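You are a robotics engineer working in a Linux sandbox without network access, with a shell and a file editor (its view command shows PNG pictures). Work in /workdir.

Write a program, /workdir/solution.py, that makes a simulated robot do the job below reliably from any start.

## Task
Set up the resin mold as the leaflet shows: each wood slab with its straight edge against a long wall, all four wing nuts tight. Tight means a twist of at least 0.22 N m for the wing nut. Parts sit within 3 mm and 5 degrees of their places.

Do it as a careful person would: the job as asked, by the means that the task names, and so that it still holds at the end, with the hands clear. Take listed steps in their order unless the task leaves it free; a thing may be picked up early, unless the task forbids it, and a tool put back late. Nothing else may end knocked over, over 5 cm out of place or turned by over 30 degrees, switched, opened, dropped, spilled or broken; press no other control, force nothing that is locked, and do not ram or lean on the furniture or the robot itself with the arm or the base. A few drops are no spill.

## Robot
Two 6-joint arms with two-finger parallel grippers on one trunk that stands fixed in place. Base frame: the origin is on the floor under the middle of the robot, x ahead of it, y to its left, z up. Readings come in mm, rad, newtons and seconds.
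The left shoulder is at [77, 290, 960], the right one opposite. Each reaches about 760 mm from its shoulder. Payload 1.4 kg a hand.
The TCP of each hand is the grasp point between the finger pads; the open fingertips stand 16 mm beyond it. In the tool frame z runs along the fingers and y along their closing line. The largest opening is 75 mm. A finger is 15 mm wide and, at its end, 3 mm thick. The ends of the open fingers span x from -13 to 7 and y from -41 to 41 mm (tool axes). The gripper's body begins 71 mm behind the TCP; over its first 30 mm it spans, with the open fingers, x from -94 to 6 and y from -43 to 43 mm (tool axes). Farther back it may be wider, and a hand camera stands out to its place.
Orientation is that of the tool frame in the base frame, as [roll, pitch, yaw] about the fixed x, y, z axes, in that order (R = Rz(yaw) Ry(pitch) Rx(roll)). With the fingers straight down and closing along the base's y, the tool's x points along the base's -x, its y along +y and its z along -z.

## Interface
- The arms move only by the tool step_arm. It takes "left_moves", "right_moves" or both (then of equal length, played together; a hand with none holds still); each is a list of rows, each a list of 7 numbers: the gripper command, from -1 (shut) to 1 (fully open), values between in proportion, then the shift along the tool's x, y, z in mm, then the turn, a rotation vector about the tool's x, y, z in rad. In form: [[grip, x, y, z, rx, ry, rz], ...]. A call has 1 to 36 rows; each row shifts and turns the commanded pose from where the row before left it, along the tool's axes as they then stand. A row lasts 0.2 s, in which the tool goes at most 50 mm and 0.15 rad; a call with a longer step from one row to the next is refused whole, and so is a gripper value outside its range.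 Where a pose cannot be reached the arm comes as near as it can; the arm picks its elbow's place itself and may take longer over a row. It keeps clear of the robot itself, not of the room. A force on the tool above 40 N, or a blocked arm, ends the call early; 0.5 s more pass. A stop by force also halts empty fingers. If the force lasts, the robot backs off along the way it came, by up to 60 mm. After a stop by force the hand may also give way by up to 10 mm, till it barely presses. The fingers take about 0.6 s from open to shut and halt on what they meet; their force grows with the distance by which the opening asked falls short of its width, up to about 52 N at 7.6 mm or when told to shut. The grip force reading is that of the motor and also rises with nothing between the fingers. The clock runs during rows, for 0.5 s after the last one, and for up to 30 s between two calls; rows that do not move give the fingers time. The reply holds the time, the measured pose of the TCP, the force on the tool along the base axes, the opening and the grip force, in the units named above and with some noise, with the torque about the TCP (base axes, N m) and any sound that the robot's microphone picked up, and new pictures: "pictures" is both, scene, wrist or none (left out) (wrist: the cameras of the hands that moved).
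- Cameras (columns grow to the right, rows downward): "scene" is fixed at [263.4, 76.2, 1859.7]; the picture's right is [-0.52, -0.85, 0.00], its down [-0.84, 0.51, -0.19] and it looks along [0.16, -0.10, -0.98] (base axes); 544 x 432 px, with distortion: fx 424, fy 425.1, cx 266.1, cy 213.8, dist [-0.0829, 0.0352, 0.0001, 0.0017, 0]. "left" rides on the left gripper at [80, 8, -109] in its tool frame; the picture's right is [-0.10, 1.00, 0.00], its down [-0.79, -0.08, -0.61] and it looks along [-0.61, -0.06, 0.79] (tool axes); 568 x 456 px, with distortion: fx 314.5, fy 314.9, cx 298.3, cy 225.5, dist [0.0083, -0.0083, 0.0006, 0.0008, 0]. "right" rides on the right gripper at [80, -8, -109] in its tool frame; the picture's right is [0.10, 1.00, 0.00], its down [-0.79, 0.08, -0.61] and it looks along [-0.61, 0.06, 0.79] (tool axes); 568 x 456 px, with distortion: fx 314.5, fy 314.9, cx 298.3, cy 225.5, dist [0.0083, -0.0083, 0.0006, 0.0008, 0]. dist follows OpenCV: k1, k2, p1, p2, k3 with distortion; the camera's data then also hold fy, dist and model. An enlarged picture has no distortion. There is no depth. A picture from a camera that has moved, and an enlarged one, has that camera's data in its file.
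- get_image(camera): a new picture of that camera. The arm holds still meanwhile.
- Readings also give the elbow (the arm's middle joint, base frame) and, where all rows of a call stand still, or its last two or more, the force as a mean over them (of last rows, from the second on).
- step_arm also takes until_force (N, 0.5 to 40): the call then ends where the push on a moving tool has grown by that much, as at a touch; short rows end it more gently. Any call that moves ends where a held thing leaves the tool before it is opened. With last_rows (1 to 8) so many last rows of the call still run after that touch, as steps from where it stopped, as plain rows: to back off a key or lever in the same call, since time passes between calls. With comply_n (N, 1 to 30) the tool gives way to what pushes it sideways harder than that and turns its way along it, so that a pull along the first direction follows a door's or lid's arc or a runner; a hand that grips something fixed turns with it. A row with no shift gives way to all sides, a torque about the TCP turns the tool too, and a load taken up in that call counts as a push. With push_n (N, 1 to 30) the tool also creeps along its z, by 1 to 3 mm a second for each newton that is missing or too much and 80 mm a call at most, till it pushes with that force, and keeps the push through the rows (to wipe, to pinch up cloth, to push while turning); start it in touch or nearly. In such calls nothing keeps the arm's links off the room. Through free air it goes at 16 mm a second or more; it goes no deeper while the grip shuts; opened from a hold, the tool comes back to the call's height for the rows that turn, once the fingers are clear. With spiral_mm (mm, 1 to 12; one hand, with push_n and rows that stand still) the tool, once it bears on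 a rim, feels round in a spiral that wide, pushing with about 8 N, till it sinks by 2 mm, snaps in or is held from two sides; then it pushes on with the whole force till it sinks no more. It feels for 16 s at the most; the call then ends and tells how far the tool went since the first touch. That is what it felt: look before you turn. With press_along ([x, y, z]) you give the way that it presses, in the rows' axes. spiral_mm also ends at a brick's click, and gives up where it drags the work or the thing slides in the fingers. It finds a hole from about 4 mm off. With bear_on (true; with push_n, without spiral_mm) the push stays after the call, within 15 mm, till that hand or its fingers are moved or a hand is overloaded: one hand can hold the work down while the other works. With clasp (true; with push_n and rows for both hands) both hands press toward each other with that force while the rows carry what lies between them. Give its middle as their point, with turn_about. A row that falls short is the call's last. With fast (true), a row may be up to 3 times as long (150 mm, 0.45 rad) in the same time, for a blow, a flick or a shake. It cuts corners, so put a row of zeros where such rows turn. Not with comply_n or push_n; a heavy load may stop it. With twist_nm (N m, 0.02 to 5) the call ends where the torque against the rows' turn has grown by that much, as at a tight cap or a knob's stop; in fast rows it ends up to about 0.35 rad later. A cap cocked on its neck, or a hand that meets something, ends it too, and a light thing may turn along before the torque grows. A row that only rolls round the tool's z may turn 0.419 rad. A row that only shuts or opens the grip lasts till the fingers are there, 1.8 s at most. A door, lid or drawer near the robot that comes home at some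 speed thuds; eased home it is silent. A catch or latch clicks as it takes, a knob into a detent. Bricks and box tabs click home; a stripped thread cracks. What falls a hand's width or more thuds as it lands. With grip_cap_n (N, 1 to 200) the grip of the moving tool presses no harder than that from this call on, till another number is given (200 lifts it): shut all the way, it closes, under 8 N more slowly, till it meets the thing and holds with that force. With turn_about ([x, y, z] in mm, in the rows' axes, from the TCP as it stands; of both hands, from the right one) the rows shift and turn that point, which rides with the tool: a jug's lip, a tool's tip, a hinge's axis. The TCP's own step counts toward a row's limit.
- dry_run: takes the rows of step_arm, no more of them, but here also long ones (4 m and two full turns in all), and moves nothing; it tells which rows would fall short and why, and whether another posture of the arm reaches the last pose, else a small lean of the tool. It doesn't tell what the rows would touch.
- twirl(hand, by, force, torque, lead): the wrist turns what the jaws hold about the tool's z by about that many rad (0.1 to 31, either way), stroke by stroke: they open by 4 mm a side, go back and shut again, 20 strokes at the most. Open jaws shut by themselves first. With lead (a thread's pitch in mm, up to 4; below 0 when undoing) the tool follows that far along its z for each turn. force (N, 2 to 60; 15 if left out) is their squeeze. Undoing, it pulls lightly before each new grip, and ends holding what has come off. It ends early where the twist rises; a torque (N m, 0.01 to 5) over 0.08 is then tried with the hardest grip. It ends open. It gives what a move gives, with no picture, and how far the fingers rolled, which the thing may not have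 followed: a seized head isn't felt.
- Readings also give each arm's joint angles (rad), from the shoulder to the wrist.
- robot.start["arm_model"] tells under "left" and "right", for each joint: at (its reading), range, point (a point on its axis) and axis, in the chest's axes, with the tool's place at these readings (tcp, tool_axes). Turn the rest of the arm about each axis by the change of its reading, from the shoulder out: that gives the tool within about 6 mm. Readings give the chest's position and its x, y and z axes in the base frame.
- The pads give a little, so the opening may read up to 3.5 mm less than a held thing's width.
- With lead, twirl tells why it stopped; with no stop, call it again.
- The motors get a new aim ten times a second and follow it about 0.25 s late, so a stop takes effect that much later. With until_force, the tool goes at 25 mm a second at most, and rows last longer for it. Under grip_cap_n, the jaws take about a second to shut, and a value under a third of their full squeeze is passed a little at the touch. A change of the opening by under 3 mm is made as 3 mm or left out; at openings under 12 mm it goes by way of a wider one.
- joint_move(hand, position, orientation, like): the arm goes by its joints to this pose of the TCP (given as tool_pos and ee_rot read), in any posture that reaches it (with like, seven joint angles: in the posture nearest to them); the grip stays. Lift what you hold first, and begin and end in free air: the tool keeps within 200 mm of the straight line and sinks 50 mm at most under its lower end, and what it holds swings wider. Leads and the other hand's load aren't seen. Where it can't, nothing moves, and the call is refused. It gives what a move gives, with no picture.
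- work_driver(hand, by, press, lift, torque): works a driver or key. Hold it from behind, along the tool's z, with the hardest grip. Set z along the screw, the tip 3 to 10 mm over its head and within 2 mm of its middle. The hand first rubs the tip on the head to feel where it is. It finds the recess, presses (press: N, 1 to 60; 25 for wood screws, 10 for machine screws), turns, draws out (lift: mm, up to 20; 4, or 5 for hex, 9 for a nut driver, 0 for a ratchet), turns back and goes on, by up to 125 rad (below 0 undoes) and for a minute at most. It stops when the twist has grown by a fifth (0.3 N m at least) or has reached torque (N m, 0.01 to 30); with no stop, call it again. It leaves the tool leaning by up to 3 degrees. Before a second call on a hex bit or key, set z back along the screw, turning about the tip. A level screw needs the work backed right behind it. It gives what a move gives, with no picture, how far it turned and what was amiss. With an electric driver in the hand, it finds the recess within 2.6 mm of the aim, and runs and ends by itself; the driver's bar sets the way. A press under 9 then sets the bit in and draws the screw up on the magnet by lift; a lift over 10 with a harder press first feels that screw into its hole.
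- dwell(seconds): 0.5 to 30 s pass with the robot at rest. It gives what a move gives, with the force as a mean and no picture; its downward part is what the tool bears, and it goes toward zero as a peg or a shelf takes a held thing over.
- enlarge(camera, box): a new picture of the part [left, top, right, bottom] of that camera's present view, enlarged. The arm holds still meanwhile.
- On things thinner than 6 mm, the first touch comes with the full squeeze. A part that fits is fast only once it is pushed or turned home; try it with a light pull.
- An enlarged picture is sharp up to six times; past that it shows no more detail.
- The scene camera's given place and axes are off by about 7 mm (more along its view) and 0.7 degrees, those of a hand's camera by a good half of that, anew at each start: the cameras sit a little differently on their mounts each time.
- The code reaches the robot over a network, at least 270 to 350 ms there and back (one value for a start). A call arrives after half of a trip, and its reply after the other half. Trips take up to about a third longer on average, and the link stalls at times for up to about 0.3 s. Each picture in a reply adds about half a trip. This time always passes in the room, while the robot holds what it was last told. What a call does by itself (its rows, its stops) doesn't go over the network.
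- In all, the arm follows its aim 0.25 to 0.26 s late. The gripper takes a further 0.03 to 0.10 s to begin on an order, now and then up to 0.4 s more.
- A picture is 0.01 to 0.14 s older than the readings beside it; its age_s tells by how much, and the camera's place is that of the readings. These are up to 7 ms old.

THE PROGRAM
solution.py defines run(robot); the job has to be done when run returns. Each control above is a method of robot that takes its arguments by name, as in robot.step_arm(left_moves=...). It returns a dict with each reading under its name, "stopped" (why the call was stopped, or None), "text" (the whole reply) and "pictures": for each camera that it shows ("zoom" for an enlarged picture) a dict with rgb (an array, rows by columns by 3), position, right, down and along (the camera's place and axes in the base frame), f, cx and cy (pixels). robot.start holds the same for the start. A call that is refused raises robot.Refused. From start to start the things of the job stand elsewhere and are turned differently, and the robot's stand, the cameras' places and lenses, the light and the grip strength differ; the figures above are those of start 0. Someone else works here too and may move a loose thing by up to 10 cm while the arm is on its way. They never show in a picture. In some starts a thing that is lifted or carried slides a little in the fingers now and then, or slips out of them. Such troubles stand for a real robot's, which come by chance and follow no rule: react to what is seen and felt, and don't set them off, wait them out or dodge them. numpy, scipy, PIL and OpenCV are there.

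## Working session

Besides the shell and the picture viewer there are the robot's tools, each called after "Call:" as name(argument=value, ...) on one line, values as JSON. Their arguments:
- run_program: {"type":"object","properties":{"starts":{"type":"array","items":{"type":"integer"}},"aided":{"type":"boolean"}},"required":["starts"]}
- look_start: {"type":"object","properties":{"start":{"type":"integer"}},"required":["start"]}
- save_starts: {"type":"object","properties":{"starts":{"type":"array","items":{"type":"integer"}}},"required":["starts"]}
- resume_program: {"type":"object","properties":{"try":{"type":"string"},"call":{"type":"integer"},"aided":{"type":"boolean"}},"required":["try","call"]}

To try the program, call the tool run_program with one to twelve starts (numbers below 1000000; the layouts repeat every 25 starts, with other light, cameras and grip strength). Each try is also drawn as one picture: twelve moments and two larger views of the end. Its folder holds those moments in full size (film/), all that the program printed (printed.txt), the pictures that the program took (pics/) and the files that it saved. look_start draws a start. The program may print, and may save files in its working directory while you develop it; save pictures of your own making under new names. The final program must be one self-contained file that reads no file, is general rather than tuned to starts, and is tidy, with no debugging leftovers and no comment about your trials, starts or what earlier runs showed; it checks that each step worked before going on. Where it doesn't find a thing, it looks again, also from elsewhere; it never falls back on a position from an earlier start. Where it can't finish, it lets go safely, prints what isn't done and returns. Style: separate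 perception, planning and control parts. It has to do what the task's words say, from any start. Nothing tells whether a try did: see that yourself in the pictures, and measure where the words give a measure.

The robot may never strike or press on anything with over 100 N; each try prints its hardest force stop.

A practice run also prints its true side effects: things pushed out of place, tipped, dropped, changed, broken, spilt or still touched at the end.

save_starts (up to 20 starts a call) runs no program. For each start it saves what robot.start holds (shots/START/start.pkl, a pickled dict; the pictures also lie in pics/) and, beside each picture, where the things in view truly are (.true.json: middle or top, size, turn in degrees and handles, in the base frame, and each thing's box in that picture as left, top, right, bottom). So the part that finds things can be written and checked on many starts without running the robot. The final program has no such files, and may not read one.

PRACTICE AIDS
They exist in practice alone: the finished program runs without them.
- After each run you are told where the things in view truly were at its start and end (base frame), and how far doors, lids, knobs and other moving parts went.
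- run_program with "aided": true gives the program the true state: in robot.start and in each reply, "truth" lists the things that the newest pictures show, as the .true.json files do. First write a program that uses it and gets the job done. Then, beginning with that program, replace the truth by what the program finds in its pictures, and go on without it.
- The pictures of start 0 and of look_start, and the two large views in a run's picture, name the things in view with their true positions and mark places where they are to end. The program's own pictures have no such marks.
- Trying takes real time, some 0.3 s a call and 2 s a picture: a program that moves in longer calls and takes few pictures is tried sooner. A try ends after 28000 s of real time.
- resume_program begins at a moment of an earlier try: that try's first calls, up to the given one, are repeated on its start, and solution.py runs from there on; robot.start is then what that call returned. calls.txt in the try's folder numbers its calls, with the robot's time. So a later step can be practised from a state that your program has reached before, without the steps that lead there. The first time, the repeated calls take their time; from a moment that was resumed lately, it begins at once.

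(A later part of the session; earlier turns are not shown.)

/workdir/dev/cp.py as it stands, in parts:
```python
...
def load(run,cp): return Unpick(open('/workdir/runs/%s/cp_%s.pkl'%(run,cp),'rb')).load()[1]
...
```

View /workdir/view/f190.png

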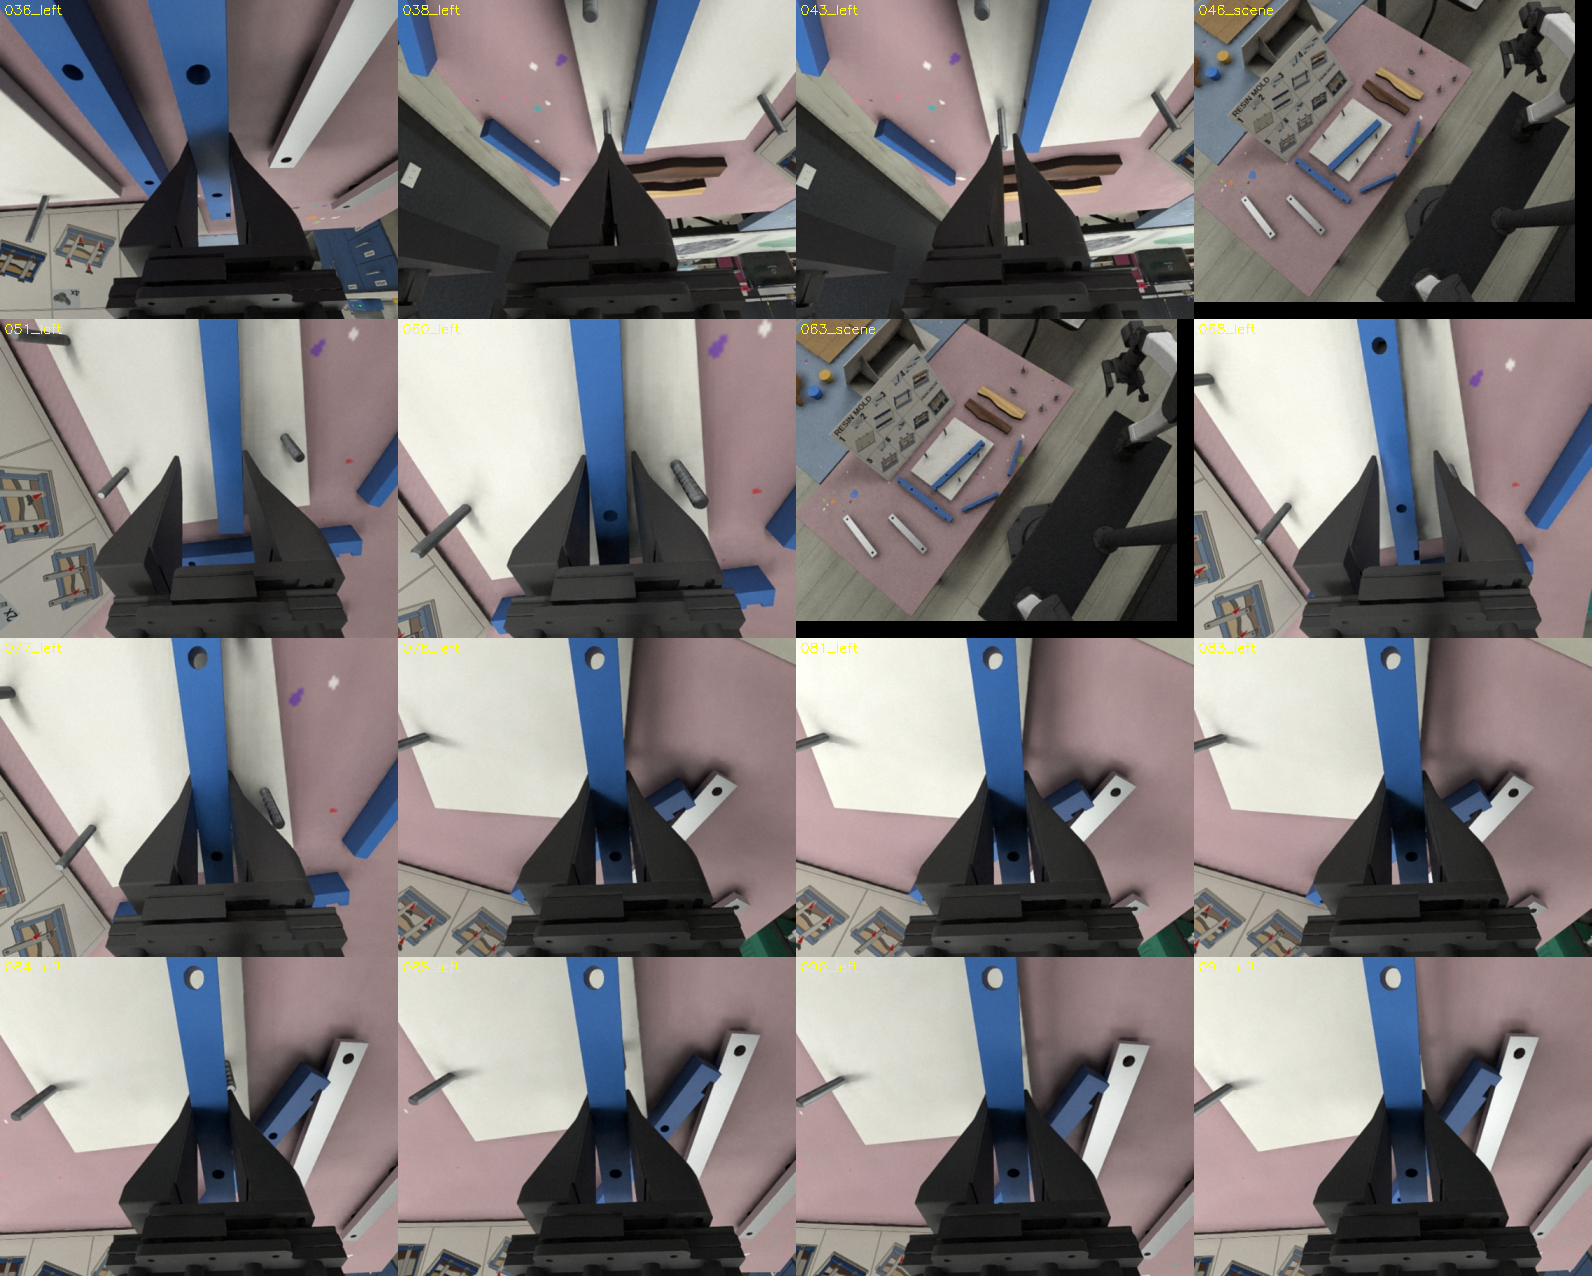

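```bash
cd /workdir && P=runs/065_start190/pics; python dev/mon.py f190b 2 1.3 $P/068_left.png $P/077_left.png $P/078_left.png $P/036_left.png; for n in 036 051 060 068 077 078 081 084; do python -c "
import json,sys,numpy as np
d=json.load(open('$P/${n}_left.json'));print('$n',{k:(np.round(v,2).tolist() if isinstance(v,list) else v) for k,v in d.items() if k in('position','along','down','right')})"; done; cat src/f_planning.py | sed -n 1,150p
```

```text
036 {'position': [442.3, 323.4, 865.7], 'right': [0.14, 0.99, -0.0], 'down': [0.59, -0.08, 0.8], 'along': [0.79, -0.12, -0.6]}
051 {'position': [531.1, 47.4, 949.6], 'right': [-0.96, 0.27, 0.03], 'down': [0.26, 0.87, 0.42], 'along': [0.09, 0.41, -0.91]}
060 {'position': [526.5, 53.3, 902.2], 'right': [-0.96, 0.27, 0.03], 'down': [0.26, 0.89, 0.39], 'along': [0.08, 0.38, -0.92]}
068 {'position': [513.6, 27.4, 938.2], 'right': [-0.95, 0.29, 0.06], 'down': [0.29, 0.86, 0.42], 'along': [0.07, 0.42, -0.91]}
077 {'position': [519.9, 28.0, 928.0], 'right': [-0.96, 0.28, 0.04], 'down': [0.27, 0.87, 0.42], 'along': [0.08, 0.42, -0.91]}
078 {'position': [390.3, 281.6, 955.7], 'right': [-0.31, 0.94, -0.09], 'down': [0.84, 0.32, 0.43], 'along': [0.43, 0.06, -0.9]}
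081 {'position': [390.4, 281.7, 956.1], 'right': [-0.32, 0.94, -0.1], 'down': [0.84, 0.33, 0.42], 'along': [0.43, 0.05, -0.9]}
084 {'position': [381.0, 287.5, 945.9], 'right': [0.11, 0.99, -0.04], 'down': [0.88, -0.08, 0.48], 'along': [0.47, -0.08, -0.88]}
# ======================================================================================
# Planning
# ======================================================================================
MOST_STRETCH, MOST_PITCH = 513.0, 1.5
BANK = 0.6  # the share of a lying nut's roll by which the hand tilts, so that the wing tips do not skid on the pads
BRINK = 80.0  # a part that falls this near the table's edge may go over it
OVERHANG = 13.0  # how far the base may stand out over the table's edge, with its feet still on the table


def hanging(hand, point, lean=0.0, roll=0.0):
    """The tool pointing down at a point; at no roll its camera is toward the arm's foot, and it leans that way."""
    azimuth = np.arctan2(*(np.asarray(point) - hand.foot[:3, 3])[1::-1])
    return pose(rot_z(azimuth) @ rot_y(-lean) @ rot_z(roll) @ DOWN, point)


def strain(hand, tool):
    """How near the arm's limits the pose is: 0 is easy, infinite is beyond them."""
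    true_joints, stretch = hand.true_joints(tool)
    joints = hand.readings(true_joints)
    room = min(*(joints - JOINT_LIMITS[0]), *(JOINT_LIMITS[1] - joints), MOST_PITCH - true_joints[3])
    if stretch > MOST_STRETCH or room < 0.05:
        return np.inf
    return max(0, (stretch - 470) / 30) ** 2 + max(0, (0.2 - room) / 0.12) ** 2


def drawn_in(hand, tool, radius=np.inf):
    """The pose, moved toward the arm's foot till it is within the radius and within reach."""
    way = (tool[:3, 3] - hand.foot[:3, 3]) * [1, 1, 0]
    for distance in np.arange(min(radius, norm(way)), 180, -4):
        nearer = shifted(tool, way * (distance / norm(way) - 1))
        if strain(hand, nearer) < np.inf:
            return nearer
    return None


def parking_pose(hand, eye):
    """A folded pose, out to the arm's own side, that hides least of the work area from the eye."""
    spots = np.array([(x, y, TABLE_HEIGHT) for x in range(300, 700, 40) for y in range(-500, 700, 40)], float)
    rays = (spots - eye) / norm(spots - eye, axis=1, keepdims=True)
    options = []
    for azimuth, height in itertools.product(rad(np.arange(15, 101, 17)), (930, 1010)):
        way = np.sign(hand.foot[1, 3]) * azimuth
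        tool = hanging(hand, (*(hand.foot[:2, 3] + 200 * np.array([np.cos(way), np.sin(way)])), height))
        joints = apply(hand.foot, arm_chain(hand.joints_for(tool))[0])
        links = along_line([*joints[1:5], tool[:3, 3]], 30)[0] - eye
        hidden_share = (norm(np.cross(links[:, None], rays), axis=2).min(axis=0) < 60).mean()
        options.append((hidden_share + 0.01 * abs(azimuth - 1) + strain(hand, tool), tool))
    return cheapest(options)


def lookouts(hand):
    """Poses from which the hand's camera sees, by turns, all of the table that the arm can reach."""
    for (radius, lean), azimuth in itertools.product(((390, 5), (240, -10)), rad([-40, -5, 30, 65])):
        way = np.sign(hand.foot[1, 3]) * azimuth
        point = (*(hand.foot[:2, 3] + radius * np.array([np.cos(way), np.sin(way)])), TABLE_HEIGHT + 190)
        yield hanging(hand, point, rad(lean))


def hover(hand, relief, points, tool, least):
    """The lowest pose over the given one in which the points, in the tool's axes, are well clear."""
    for height in np.arange(least, 200, 10):
        above = drawn_in(hand, raised(tool, height))
        if above is not None and relief.clearance(apply(above, points), 12) > 10:
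            return above
    return None


def peril(world, points):
    """How far the points are into the brink of the table: 0 is clear of it, 1 is at the edge."""
    return np.maximum(0, 1 - world.on_table(points) / BRINK)


def route(world, arm, goal):
    """Joint readings that lead the hand to the goal clear of everything, and keep what it holds over the table."""
    hand, relief, points = arm.hand, Relief(world), arm.points()
    first, last, ends = hand.joints, hand.joints_for(goal), [hand.pose, goal]
    tight = [min(10, relief.clearance(apply(end, points), 12)) for end in ends]
    ways, detours = [[]], [(0, np.inf), (0, 420), (0, 320)] + [(BRINK, np.inf)] * (arm.load is not None)
    for height, (inland, radius) in itertools.product((80, 100, 120, 145, 180), detours):
        vias = [shifted(end, (inland * peril(world, [end[:3, 3]])[0] if inland else 0, 0,
                              max(0, relief.level + height - end[2, 3]))) for end in ends]
        vias = [drawn_in(hand, via, radius) for via in vias]
        if all(via is not None for via in vias):
            vias = [hand.joints_for(via) for via in vias]
            ways += [vias[:1], vias[1:], vias]

    def poses(way):
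        return [hand.pose_at(joints) for a, b in zip([first, *way], [*way, last])
                for joints in np.linspace(a, b, 2 + int(np.abs((b - a) * [30, 20, 20, 15, 15, 8]).max()))]

    def cost(way):
        length = np.abs(np.diff([first, *way, last], axis=0)).sum() + 0.1 * len(way)
        if arm.load is None:
            return length
        track = np.array([apply(tool, arm.load.state[:3, 3]) for tool in poses(way)])
        return length + norm(np.diff(track, axis=0), axis=1) @ peril(world, track[1:]) ** 2 / 40

    def shortfall(way):
        worst = 0.0
        for tool in poses(way):
            wanted = min(25, *(gap - 2 + 0.15 * norm(tool[:3, 3] - end[:3, 3]) for gap, end in zip(tight, ends)))
            worst = max(worst, wanted - relief.clearance(apply(tool, points), 12))
        return worst

    ways.sort(key=cost)
    free = next((way for way in ways if shortfall(way) == 0), None)
    return [*(min(ways, key=shortfall) if free is None else free), last]


class Grasp:
    """A way to hold a part by its long sides, with the tool leaning about its closing line.

    Only an exact grasp will do for mounting a part, or for standing a lying one up. Short is by how much
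    the fingertips stop before a nut's middle, room by how much the fingers open wider than the part.
    Fingers that have shut on the part as they should stand apart by something between the spans.
    """

    def __init__(self, shape, offset, turn, lean, short=0.0, room=16.0):
        (low, high), lying = shape.sides(offset), shape is not shape.kind
        self.shape, self.width = shape, high - low
        self.opening = 52.0 if shape is NUT else self.width + room
        rotation = rot_z(turn) @ rot_y(-lean) @ DOWN
        tips = box((-7, 6), [0], [FINGERTIP]) @ rotation.T
        pinch = rotation[:, 2] * (14 if shape is NUT else 8) + rot_z(turn)[:, 0] * short
        height = shape.tip_height + short / 2
        self.tool = pose(rotation, (offset - pinch[0], (low + high) / 2 - pinch[1], height - tips[:, 2].min()))
        slope = (shape.sides(offset + 4)[1] - shape.sides(offset - 4)[1]) / 8 if shape.kind in SLAB_PLACES else 0
        self.cost = (offset / 30) ** 2 + (lean / rad(25)) ** 2 + (slope / 0.25) ** 2 + short + 16 - room
        self.exact, self.spans = abs(offset) <= 40 and abs(lean) < rad(36), (self.width - 3.6, self.width + 2.4)
        if lying:
            self.exact &= abs(offset) >= 20 and offset * rotation[0, 2] < 0.1
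            self.cost += abs(offset) < 30  # it leaves the other hand less room
        if shape.kind is NUT:
            self.suit_nut(turn, lean, short, lying)

    def suit_nut(self, turn, lean, short, lying):
        """An upright nut is best held by its hub, a lying one along its axis; it is stood up by its wing tips."""
        askew, overlap = abs(wrap(turn, np.pi)), max(NutShape.WING[:, 0].max() * abs(np.cos(turn)), 6) - short
        unsteady = 2 * (np.pi / 2 - askew) if lying else askew
        self.cost += min(2 + 2 * lying, (unsteady / rad(20)) ** 2) + 5 * max(0, 2 - overlap)
        self.exact = askew < rad(1) and lean < rad(50) if lying else askew < rad(16) and lean == 0
        if lying or not self.exact:
            self.spans = (14 if self.exact else 1.2, self.opening)
        if lying and self.exact:
            bank, axis = BANK * self.shape.roll, flat(0, 0, NutShape.HUB_RADIUS)
            lift = (self.opening / 2 + 3) * abs(np.tan(bank))
            self.tool = axis @ pose(rot_x(bank)) @ inv(axis) @ raised(self.tool, lift)

    def strain(self, hand, frame):
        return strain(hand, frame @ self.tool)
```

View /workdir/view/f190b.png

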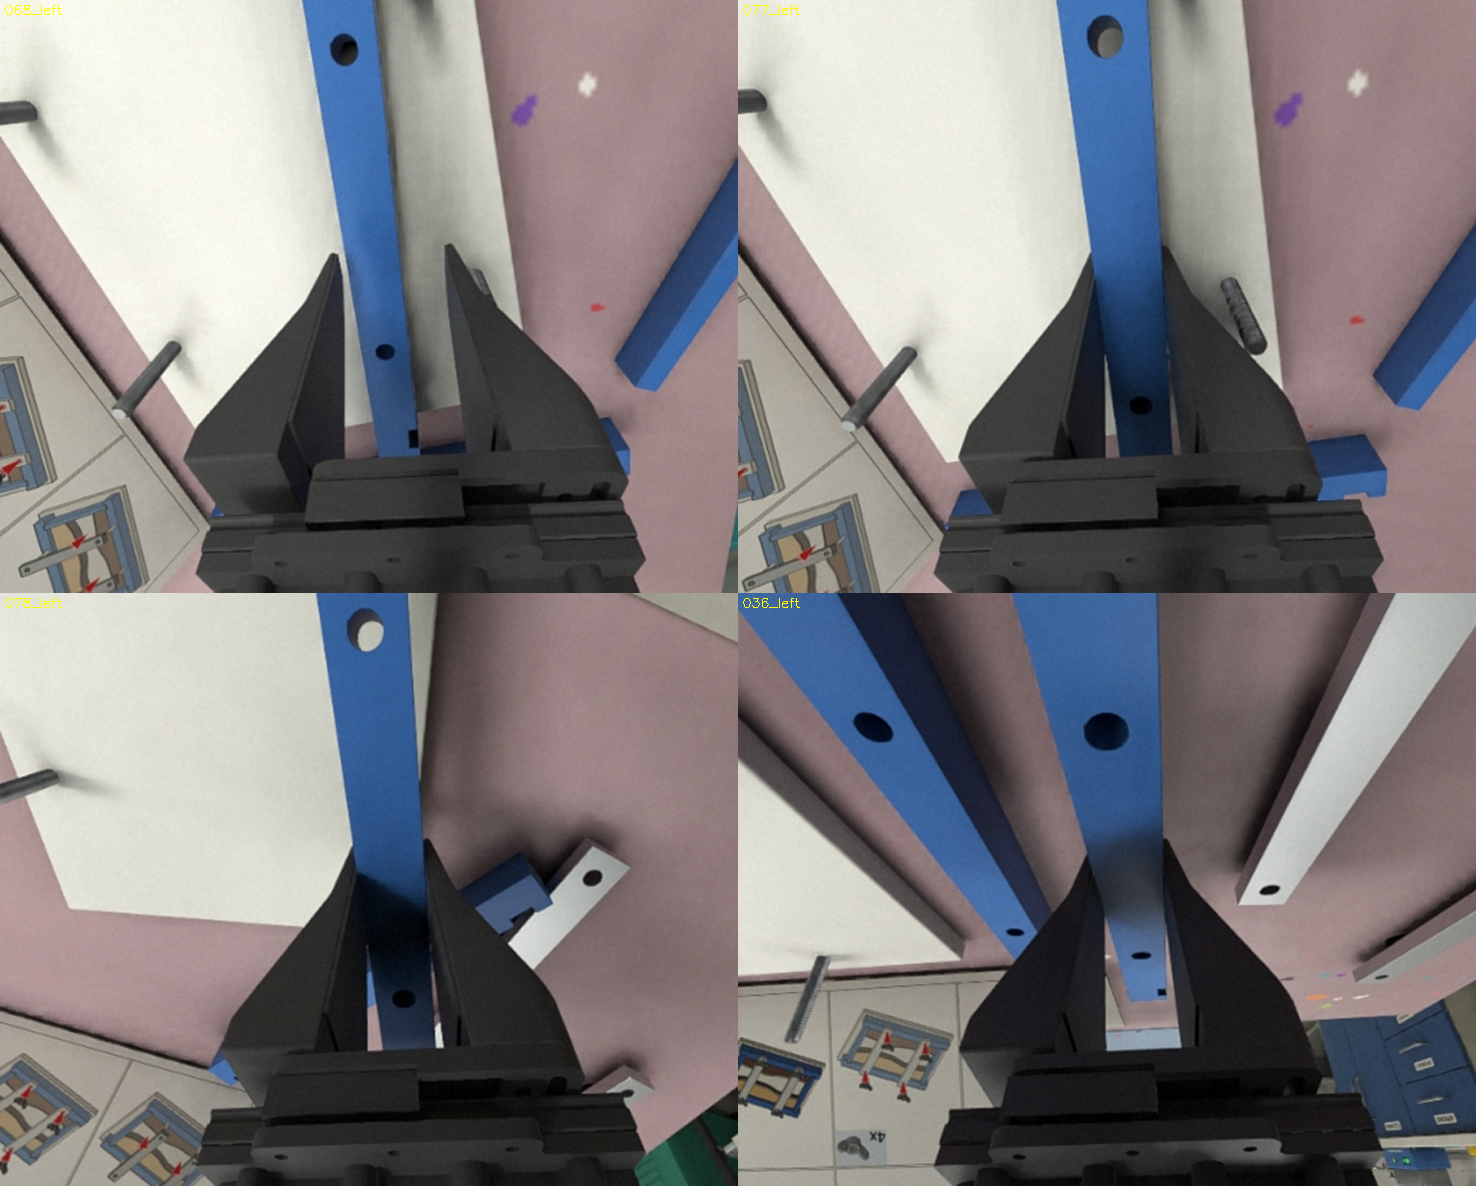

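```bash
cd /workdir && grep -n "class Relief" -A60 src/*.py | cut -d- -f3- | head -90; cat src/g_control.py
```

```text
src/e_world.py:21:class Relief:
    """How high things stand on the table, as a grid. Zones are outlines to keep free."""
    STEP = 2.0

    def __init__(self, world, but=(), zones=()):
        self.level, self.grown = world.level, {}
        layers = [(outline, self.level + 5) for outline in zones]
        solids = [(frame, solid) for frame, steps, _ in world.furniture() for solid in steps]
        for body in world.resting():
            if body not in but:
                solids += [(body.pose, solid) for solid in body.shape.extras]
                corners = apply(body.pose, at_height(body.shape.footprint, body.shape.height))
                layers.append((corners, corners[:, 2].max()))
        for frame, solid in solids:
            corners = apply(frame, solid.corners)
            layers.append((cv2.convexHull(corners[:, :2].astype(np.float32))[:, 0], corners[:, 2].max()))
        self.heights = np.full(self.cells(WORK_AREA[1])[::-1], self.level, np.float32)
        self.last = self.cells(WORK_AREA[1]) - 1
        for outline, top in sorted(layers, key=lambda layer: layer[1]):
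            cv2.fillPoly(self.heights, [self.cells(outline)], float(top))

    def cells(self, points):
        return ((points[..., :2] - WORK_AREA[0]) / self.STEP).round().astype(np.int32)

    def clearance(self, points, margin):
        """How high the points are over everything within the margin to their sides."""
        if margin not in self.grown:
            size = 2 * round(margin / self.STEP) + 1
            self.grown[margin] = cv2.dilate(self.heights, cv2.getStructuringElement(cv2.MORPH_ELLIPSE, (size, size)))
        columns, rows = np.clip(self.cells(points), 0, self.last).T
        return (points[:, 2] - self.grown[margin][rows, columns]).min()

    def resting(self, shape, x, y, yaw):
        """The pose against the table in which a part at this place comes to rest on what lies under it."""
        xs, slopes = np.linspace(-0.48, 0.48, 41) * shape.length, np.linspace(-0.3, 0.3, 61) * (shape.kind is not NUT)
        cells = np.clip(self.cells(apply(flat(x, y, 0, yaw), np.outer(xs, [1, 0, 0]))), 0, self.last)
        profile = ndimage.grey_opening(self.heights[cells[:, 1], cells[:, 0]], 3) - self.level
        heights = (profile - np.outer(slopes, xs)).max(axis=1)
        best = np.argmin(heights + np.abs(slopes))
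        return flat(x, y, heights[best], yaw) @ pose(rot_y(-np.arctan(slopes[best])))


class World:
    """Where the table and the parts are believed to be."""

    def __init__(self):
        self.belief = Belief()
        self.table = self.belief.add(Node(None, flat(0, 0, TABLE_HEIGHT)), spread([0, 0, TABLE_SPREAD], 0))
        self.bodies = [self.belief.add(Body(shape, None, np.eye(4)), np.zeros(6))
                       for shape, count in KIT.items() for _ in range(count)]
        self.base = self.bodies[0]
        self.outline, self.leaflet = None, None

    @property
    def level(self):
        return self.table.pose[2, 3]

    def known(self, shape=None):
        return [body for body in self.bodies if body.parent is not None and shape in (None, body.shape.kind)]

    def lost(self, shape=None):
# ======================================================================================
# Control: the arms
# ======================================================================================
STIFFNESS = np.array([80.0, 80.0, 80.0, 12.0, 10.0, 10.0])  # N m per rad
STICTION = np.array([3.5, 12.0, 7.0, 6.0, 4.5, 5.0]) / 1000  # how far a joint's aim leads it
MOST_SAG = np.array([0.03, 0.09, 0.11, 0.08, 0.04, 0.06])


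class Mishap(Exception):
    """A step did not work out."""


class Arm:
    """One arm with its gripper and camera. Poses are true ones, as the belief has them.

    The soft joints stay behind their aim: by the sag from weight, and by what friction keeps stuck.
    The order is the opening that the fingers were last told, the load is the part between them.
    """

    def __init__(self, rig, name):
        self.rig, self.name, start, belief = rig, name, rig.reply, rig.world.belief
        foot = pose(position=np.add(start["chest position"], (60, 300 * SIDE[name], 0)))
        self.hand = belief.add(Hand(foot), Hand.SPREAD)
        picture = start["pictures"][name]
        mount = inv(self.read_pose()) @ picture_pose(picture)
        self.camera = belief.add(Camera(self.hand, mount, picture), spread(3.5, 0.3))
        self.note_readings()
        self.aim, self.order = self.joints, self.opening
        self.sag, self.stuck = np.zeros(6), np.zeros(6)
        self.fingers_seen, self.load, self.parked = False, None, False

    def reading(self, what):
        return self.rig.reply[f"{self.name}_{what}"]

    def read_pose(self):
        return pose(Rotation.from_euler("xyz", self.reading("ee_rot")).as_matrix(), self.reading("tool_pos"))

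    def note_readings(self):
        self.joints = arm_joints(inv(self.hand.foot) @ self.read_pose())[0]
        self.opening = self.reading("grip_width")
        self.hand.read(self.joints)

    @property
    def pose(self):
        return self.hand.pose

    def rows(self, aims, pace, turn_pace, ease):
        """Rows of step_arm that lead through the aims of the joints; eased ones keep the soft arm from swinging."""
        def steps(path):
            frames = [arm_chain(joints)[2] for joints in path]
            return [difference(inv(a) @ b, np.eye(4)) for a, b in zip(frames, frames[1:])]

        path = [self.aim]
        for aim in aims:
            for count in itertools.count(1 + int(np.abs(aim - path[-1])[1:4].max() * 300 / pace)):
                stage = np.linspace(path[-1], aim, count + 1)
                if all(norm(step[:3]) <= pace and norm(step[3:]) <= turn_pace for step in steps(stage)):
                    break
            path.extend(stage[1:])
        if ease:
            marks = np.arange(len(path))
            progress = np.convolve(np.pad(marks, 2, "edge"), np.ones(3) / 3, "valid")
            path = np.array([np.interp(progress, marks, column) for column in np.transpose(path)]).T
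        grip = float(np.clip(2 * self.order / FULL_OPENING - 1, -1, 1))
        return [[grip, *map(float, step)] for step in steps(path)]

    def drive(self, aims, pace=35.0, turn_pace=0.13, look=False, opening=None, ease=False, **options):
        """Leads the joints' aim through the given values, once the fingers are at the opening if one is given."""
        rows, aims, self.parked = [], [bent(aim, 0.33) for aim in aims], False
        if opening is not None:
            self.order = opening
            rows = self.rows([self.aim], pace, turn_pace, False)
        if aims:
            rows += self.rows(aims, pace, turn_pace, ease)
        for first in range(0, len(rows), 36):
            pictures = "wrist" if look and first + 36 >= len(rows) else "none"
            moves = {f"{self.name}_moves": rows[first:first + 36]}
            reply = self.rig.call("step_arm", pictures=pictures, **moves, **options)
            if reply["stopped"]:
                self.aim, self.stuck = self.joints, np.zeros(6)
                if "twist_nm" in options and "torque" in reply["stopped"]:
                    return
                raise Mishap(f"the {self.name} arm was stopped: {reply['stopped']}")
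        self.aim = aims[-1] if aims else self.aim

    def lead(self, start, end):
        """By how much the aim must lead for the joints to go from start to end against friction."""
        return np.clip(self.stuck + 3 * (end - start), -STICTION, STICTION)

    def travel(self, path, learn=0.7, **options):
        """Moves freely through the joint readings of the path."""
        aims, start = [], self.joints
        for joints in path:
            self.stuck = self.lead(start, joints)
            aims.append(joints + self.sag + self.stuck)
            start = joints
        self.drive(aims, ease=True, **options)
        if norm((arm_chain(path[-1])[2] - arm_chain(self.joints)[2])[:3, 3]) > 35:
            self.aim, self.sag, self.stuck = self.joints, np.zeros(6), np.zeros(6)
            raise Mishap(f"the {self.name} arm did not get where it was sent")
        self.sag = np.clip(self.sag + learn * (path[-1] - self.joints), -MOST_SAG, MOST_SAG)

    def press(self, poses, force=(0, 0, 0), **options):
        """Leads the tool through the poses, with the aim beyond them by what gives the force, in N."""
        aims, start = [], self.joints
        for tool, push in zip(poses, np.broadcast_to(force, (len(poses), 3))):
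            joints = self.hand.joints_for(tool)
            points, axes, frame = arm_chain(joints)
            self.stuck, start = self.lead(start, joints), joints
            torques = np.cross(axes, frame[:3, 3] - points) @ push / 1000
            aims.append(joints + self.sag + self.stuck + torques / STIFFNESS)
        self.drive(aims, **options)

    def relax(self, **options):
        """Brings the aim back to where the tool is, so that it stops pressing."""
        self.stuck = np.zeros(6)
        self.drive([self.joints + self.sag], **options)

    def line(self, start, end, step=25.0):
        """Joint readings along the straight way between two poses."""
        way = difference(end, start)
        count = max(1, int(np.ceil(max(norm(way[:3]) / step, norm(way[3:]) / 0.12))))
        return [self.hand.joints_for(blend(start, end, (i + 1) / count)) for i in range(count)]

    def move(self, *targets, **options):
        """Moves freely along straight ways through the poses."""
        starts = (self.pose, *targets)
        self.travel([joints for a, b in zip(starts, targets) for joints in self.line(a, b)], **options)

    def miss(self, target):
        return difference(target, self.pose)

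    def settle(self, target, across=0.8, along=1.5, tries=4, turn=0.012):
        """Corrects till the tool is within so many mm of the pose, sideways and in height."""
        for _ in range(tries):
            miss = self.miss(target)
            if norm(miss[:2]) < across and abs(miss[2]) < along and norm(miss[3:]) < turn:
                break
            self.move(target, learn=0.5)

    def set_opening(self, opening, **options):
        self.drive([], opening=opening, **options)

    @property
    def twist(self):
        """The torque against a clockwise turn of the hanging tool, in N m."""
        return self.reading("ft_torque")[2]

    def carrying(self, frame):
        """The tool's pose that puts what it holds at the frame."""
        return frame @ inv(self.load.state)

    def points(self):
        """Points all over the hand and what it holds, in the tool's axes."""
        points = hand_points(round(max(self.order, self.opening)))
        if self.load is None:
            return points
        return np.vstack([points, apply(self.load.state, self.load.shape.underside)])

    def screens(self):
        """What of the hand hides things from its camera."""
        return [(self.pose, hand_solids(round(self.opening)), 1.5 if self.fingers_seen else 7.0)]

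    def calibrate_camera(self, sight):
        """Finds where the camera sits, from the open fingertips in its picture."""
        belief = self.rig.world.belief
        before = belief.save()
        tips = [Body(FingerShape(side), self.hand, pose(position=(0, side * self.opening / 2, 0))) for side in (-1, 1)]
        fit(belief, sight.views, self.camera, tips, reaches=(20, 12, 6, 3, 2.5))
        self.fingers_seen = min(tip.support for tip in tips) > 0.85
        if not self.fingers_seen:
            belief.restore(before)

    def body_screens(self):
        """What of the arm hides things from other cameras."""
        points = apply(self.hand.true_foot, arm_chain(self.joints)[0])
        joints = [points[0] - 150 * UP, *points[1:5], apply(self.pose, (-30, 0, -70)), self.camera.pose[:3, 3]]
        cube = box(*[(-42, 42)] * 3)
        links = [Solid(np.vstack([a + cube, b + cube])) for a, b in zip(joints, joints[1:])]
        return [(np.eye(4), links, 0.0), (self.pose, hand_solids(round(self.opening)), 5.0)]


class Rig:
    """The robot with its two arms and three cameras."""

    def __init__(self, robot, world):
        self.robot, self.world, self.reply = robot, world, robot.start
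        self.arms = [Arm(self, name) for name in SIDE]
        picture = robot.start["pictures"]["scene"]
        self.scene_camera = world.belief.add(Camera(None, picture_pose(picture), picture), spread(8, 0.6))

    def call(self, control, **arguments):
        try:
            reply = getattr(self.robot, control)(**arguments)
        except self.robot.Refused as refusal:
            raise Mishap(f"{control} was refused: {refusal}") from refusal
        if "left_tool_pos" in reply:
            self.reply = reply
            for arm in self.arms:
                arm.note_readings()
        return reply

    def picture(self, camera):
        return View(self.call("get_image", camera=camera)["pictures"][camera])

    def enlarged(self, camera, view, centre, times):
        """An enlarged picture round a pixel of the camera's whole view."""
        size = view.size / times
        corner = np.clip(centre - size / 2, 0, view.size - size)
        window = [int(value) for value in (*corner, *(corner + size))]
        return View(self.robot.enlarge(camera=camera, box=window)["pictures"]["zoom"])

    def scene_sight(self, area=None, grain=1.1):
        """The scene camera's picture, with enlarged ones of about grain mm a pixel that cover the area's points."""
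        view = self.picture("scene")
        screens = [screen for arm in self.arms for screen in arm.body_screens()]
        sight = Sight(self.scene_camera, [view], lambda: list(screens))
        if area is None:
            return sight
        local = apply(inv(self.scene_camera.pose), area)
        times = np.clip(np.median(local[:, 2]) / view.focal[0] / grain, 1.5, 6)
        pixels = view.project(local)
        pixels, size = pixels[view.shows(pixels, 0)], view.size / times
        while len(pixels) > 0.02 * len(area):
            corner = pixels[pixels[:, 1].argmin()]
            band = pixels[pixels[:, 1] < corner[1] + size[1] - 6]
            centre = np.array([band[:, 0].min(), corner[1]]) - 3 + size / 2
            sight.views.append(self.enlarged("scene", view, centre, times))
            pixels = pixels[(np.abs(pixels - centre) > size / 2 - 2).any(axis=1)]
        return sight

    def hand_sight(self, arm, close_up=None, times=3.0):
        """The picture that came with the arm's last move, or a new one, and an enlarged one round a point."""
        picture = self.reply["pictures"].get(arm.name)
        views = [View(picture) if picture else self.picture(arm.name)]
        if close_up is not None:
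            centre = views[0].project(apply(inv(arm.camera.pose), close_up))
            views.append(self.enlarged(arm.name, views[0], centre, times))
        self.world.belief.forget(arm.hand, Hand.PLAY_SPREAD, Hand.PLAY)
        arm.hand.state = arm.hand.state * (np.arange(len(arm.hand.state)) < Hand.PLAY.start)
        return Sight(arm.camera, views, arm.screens)
```

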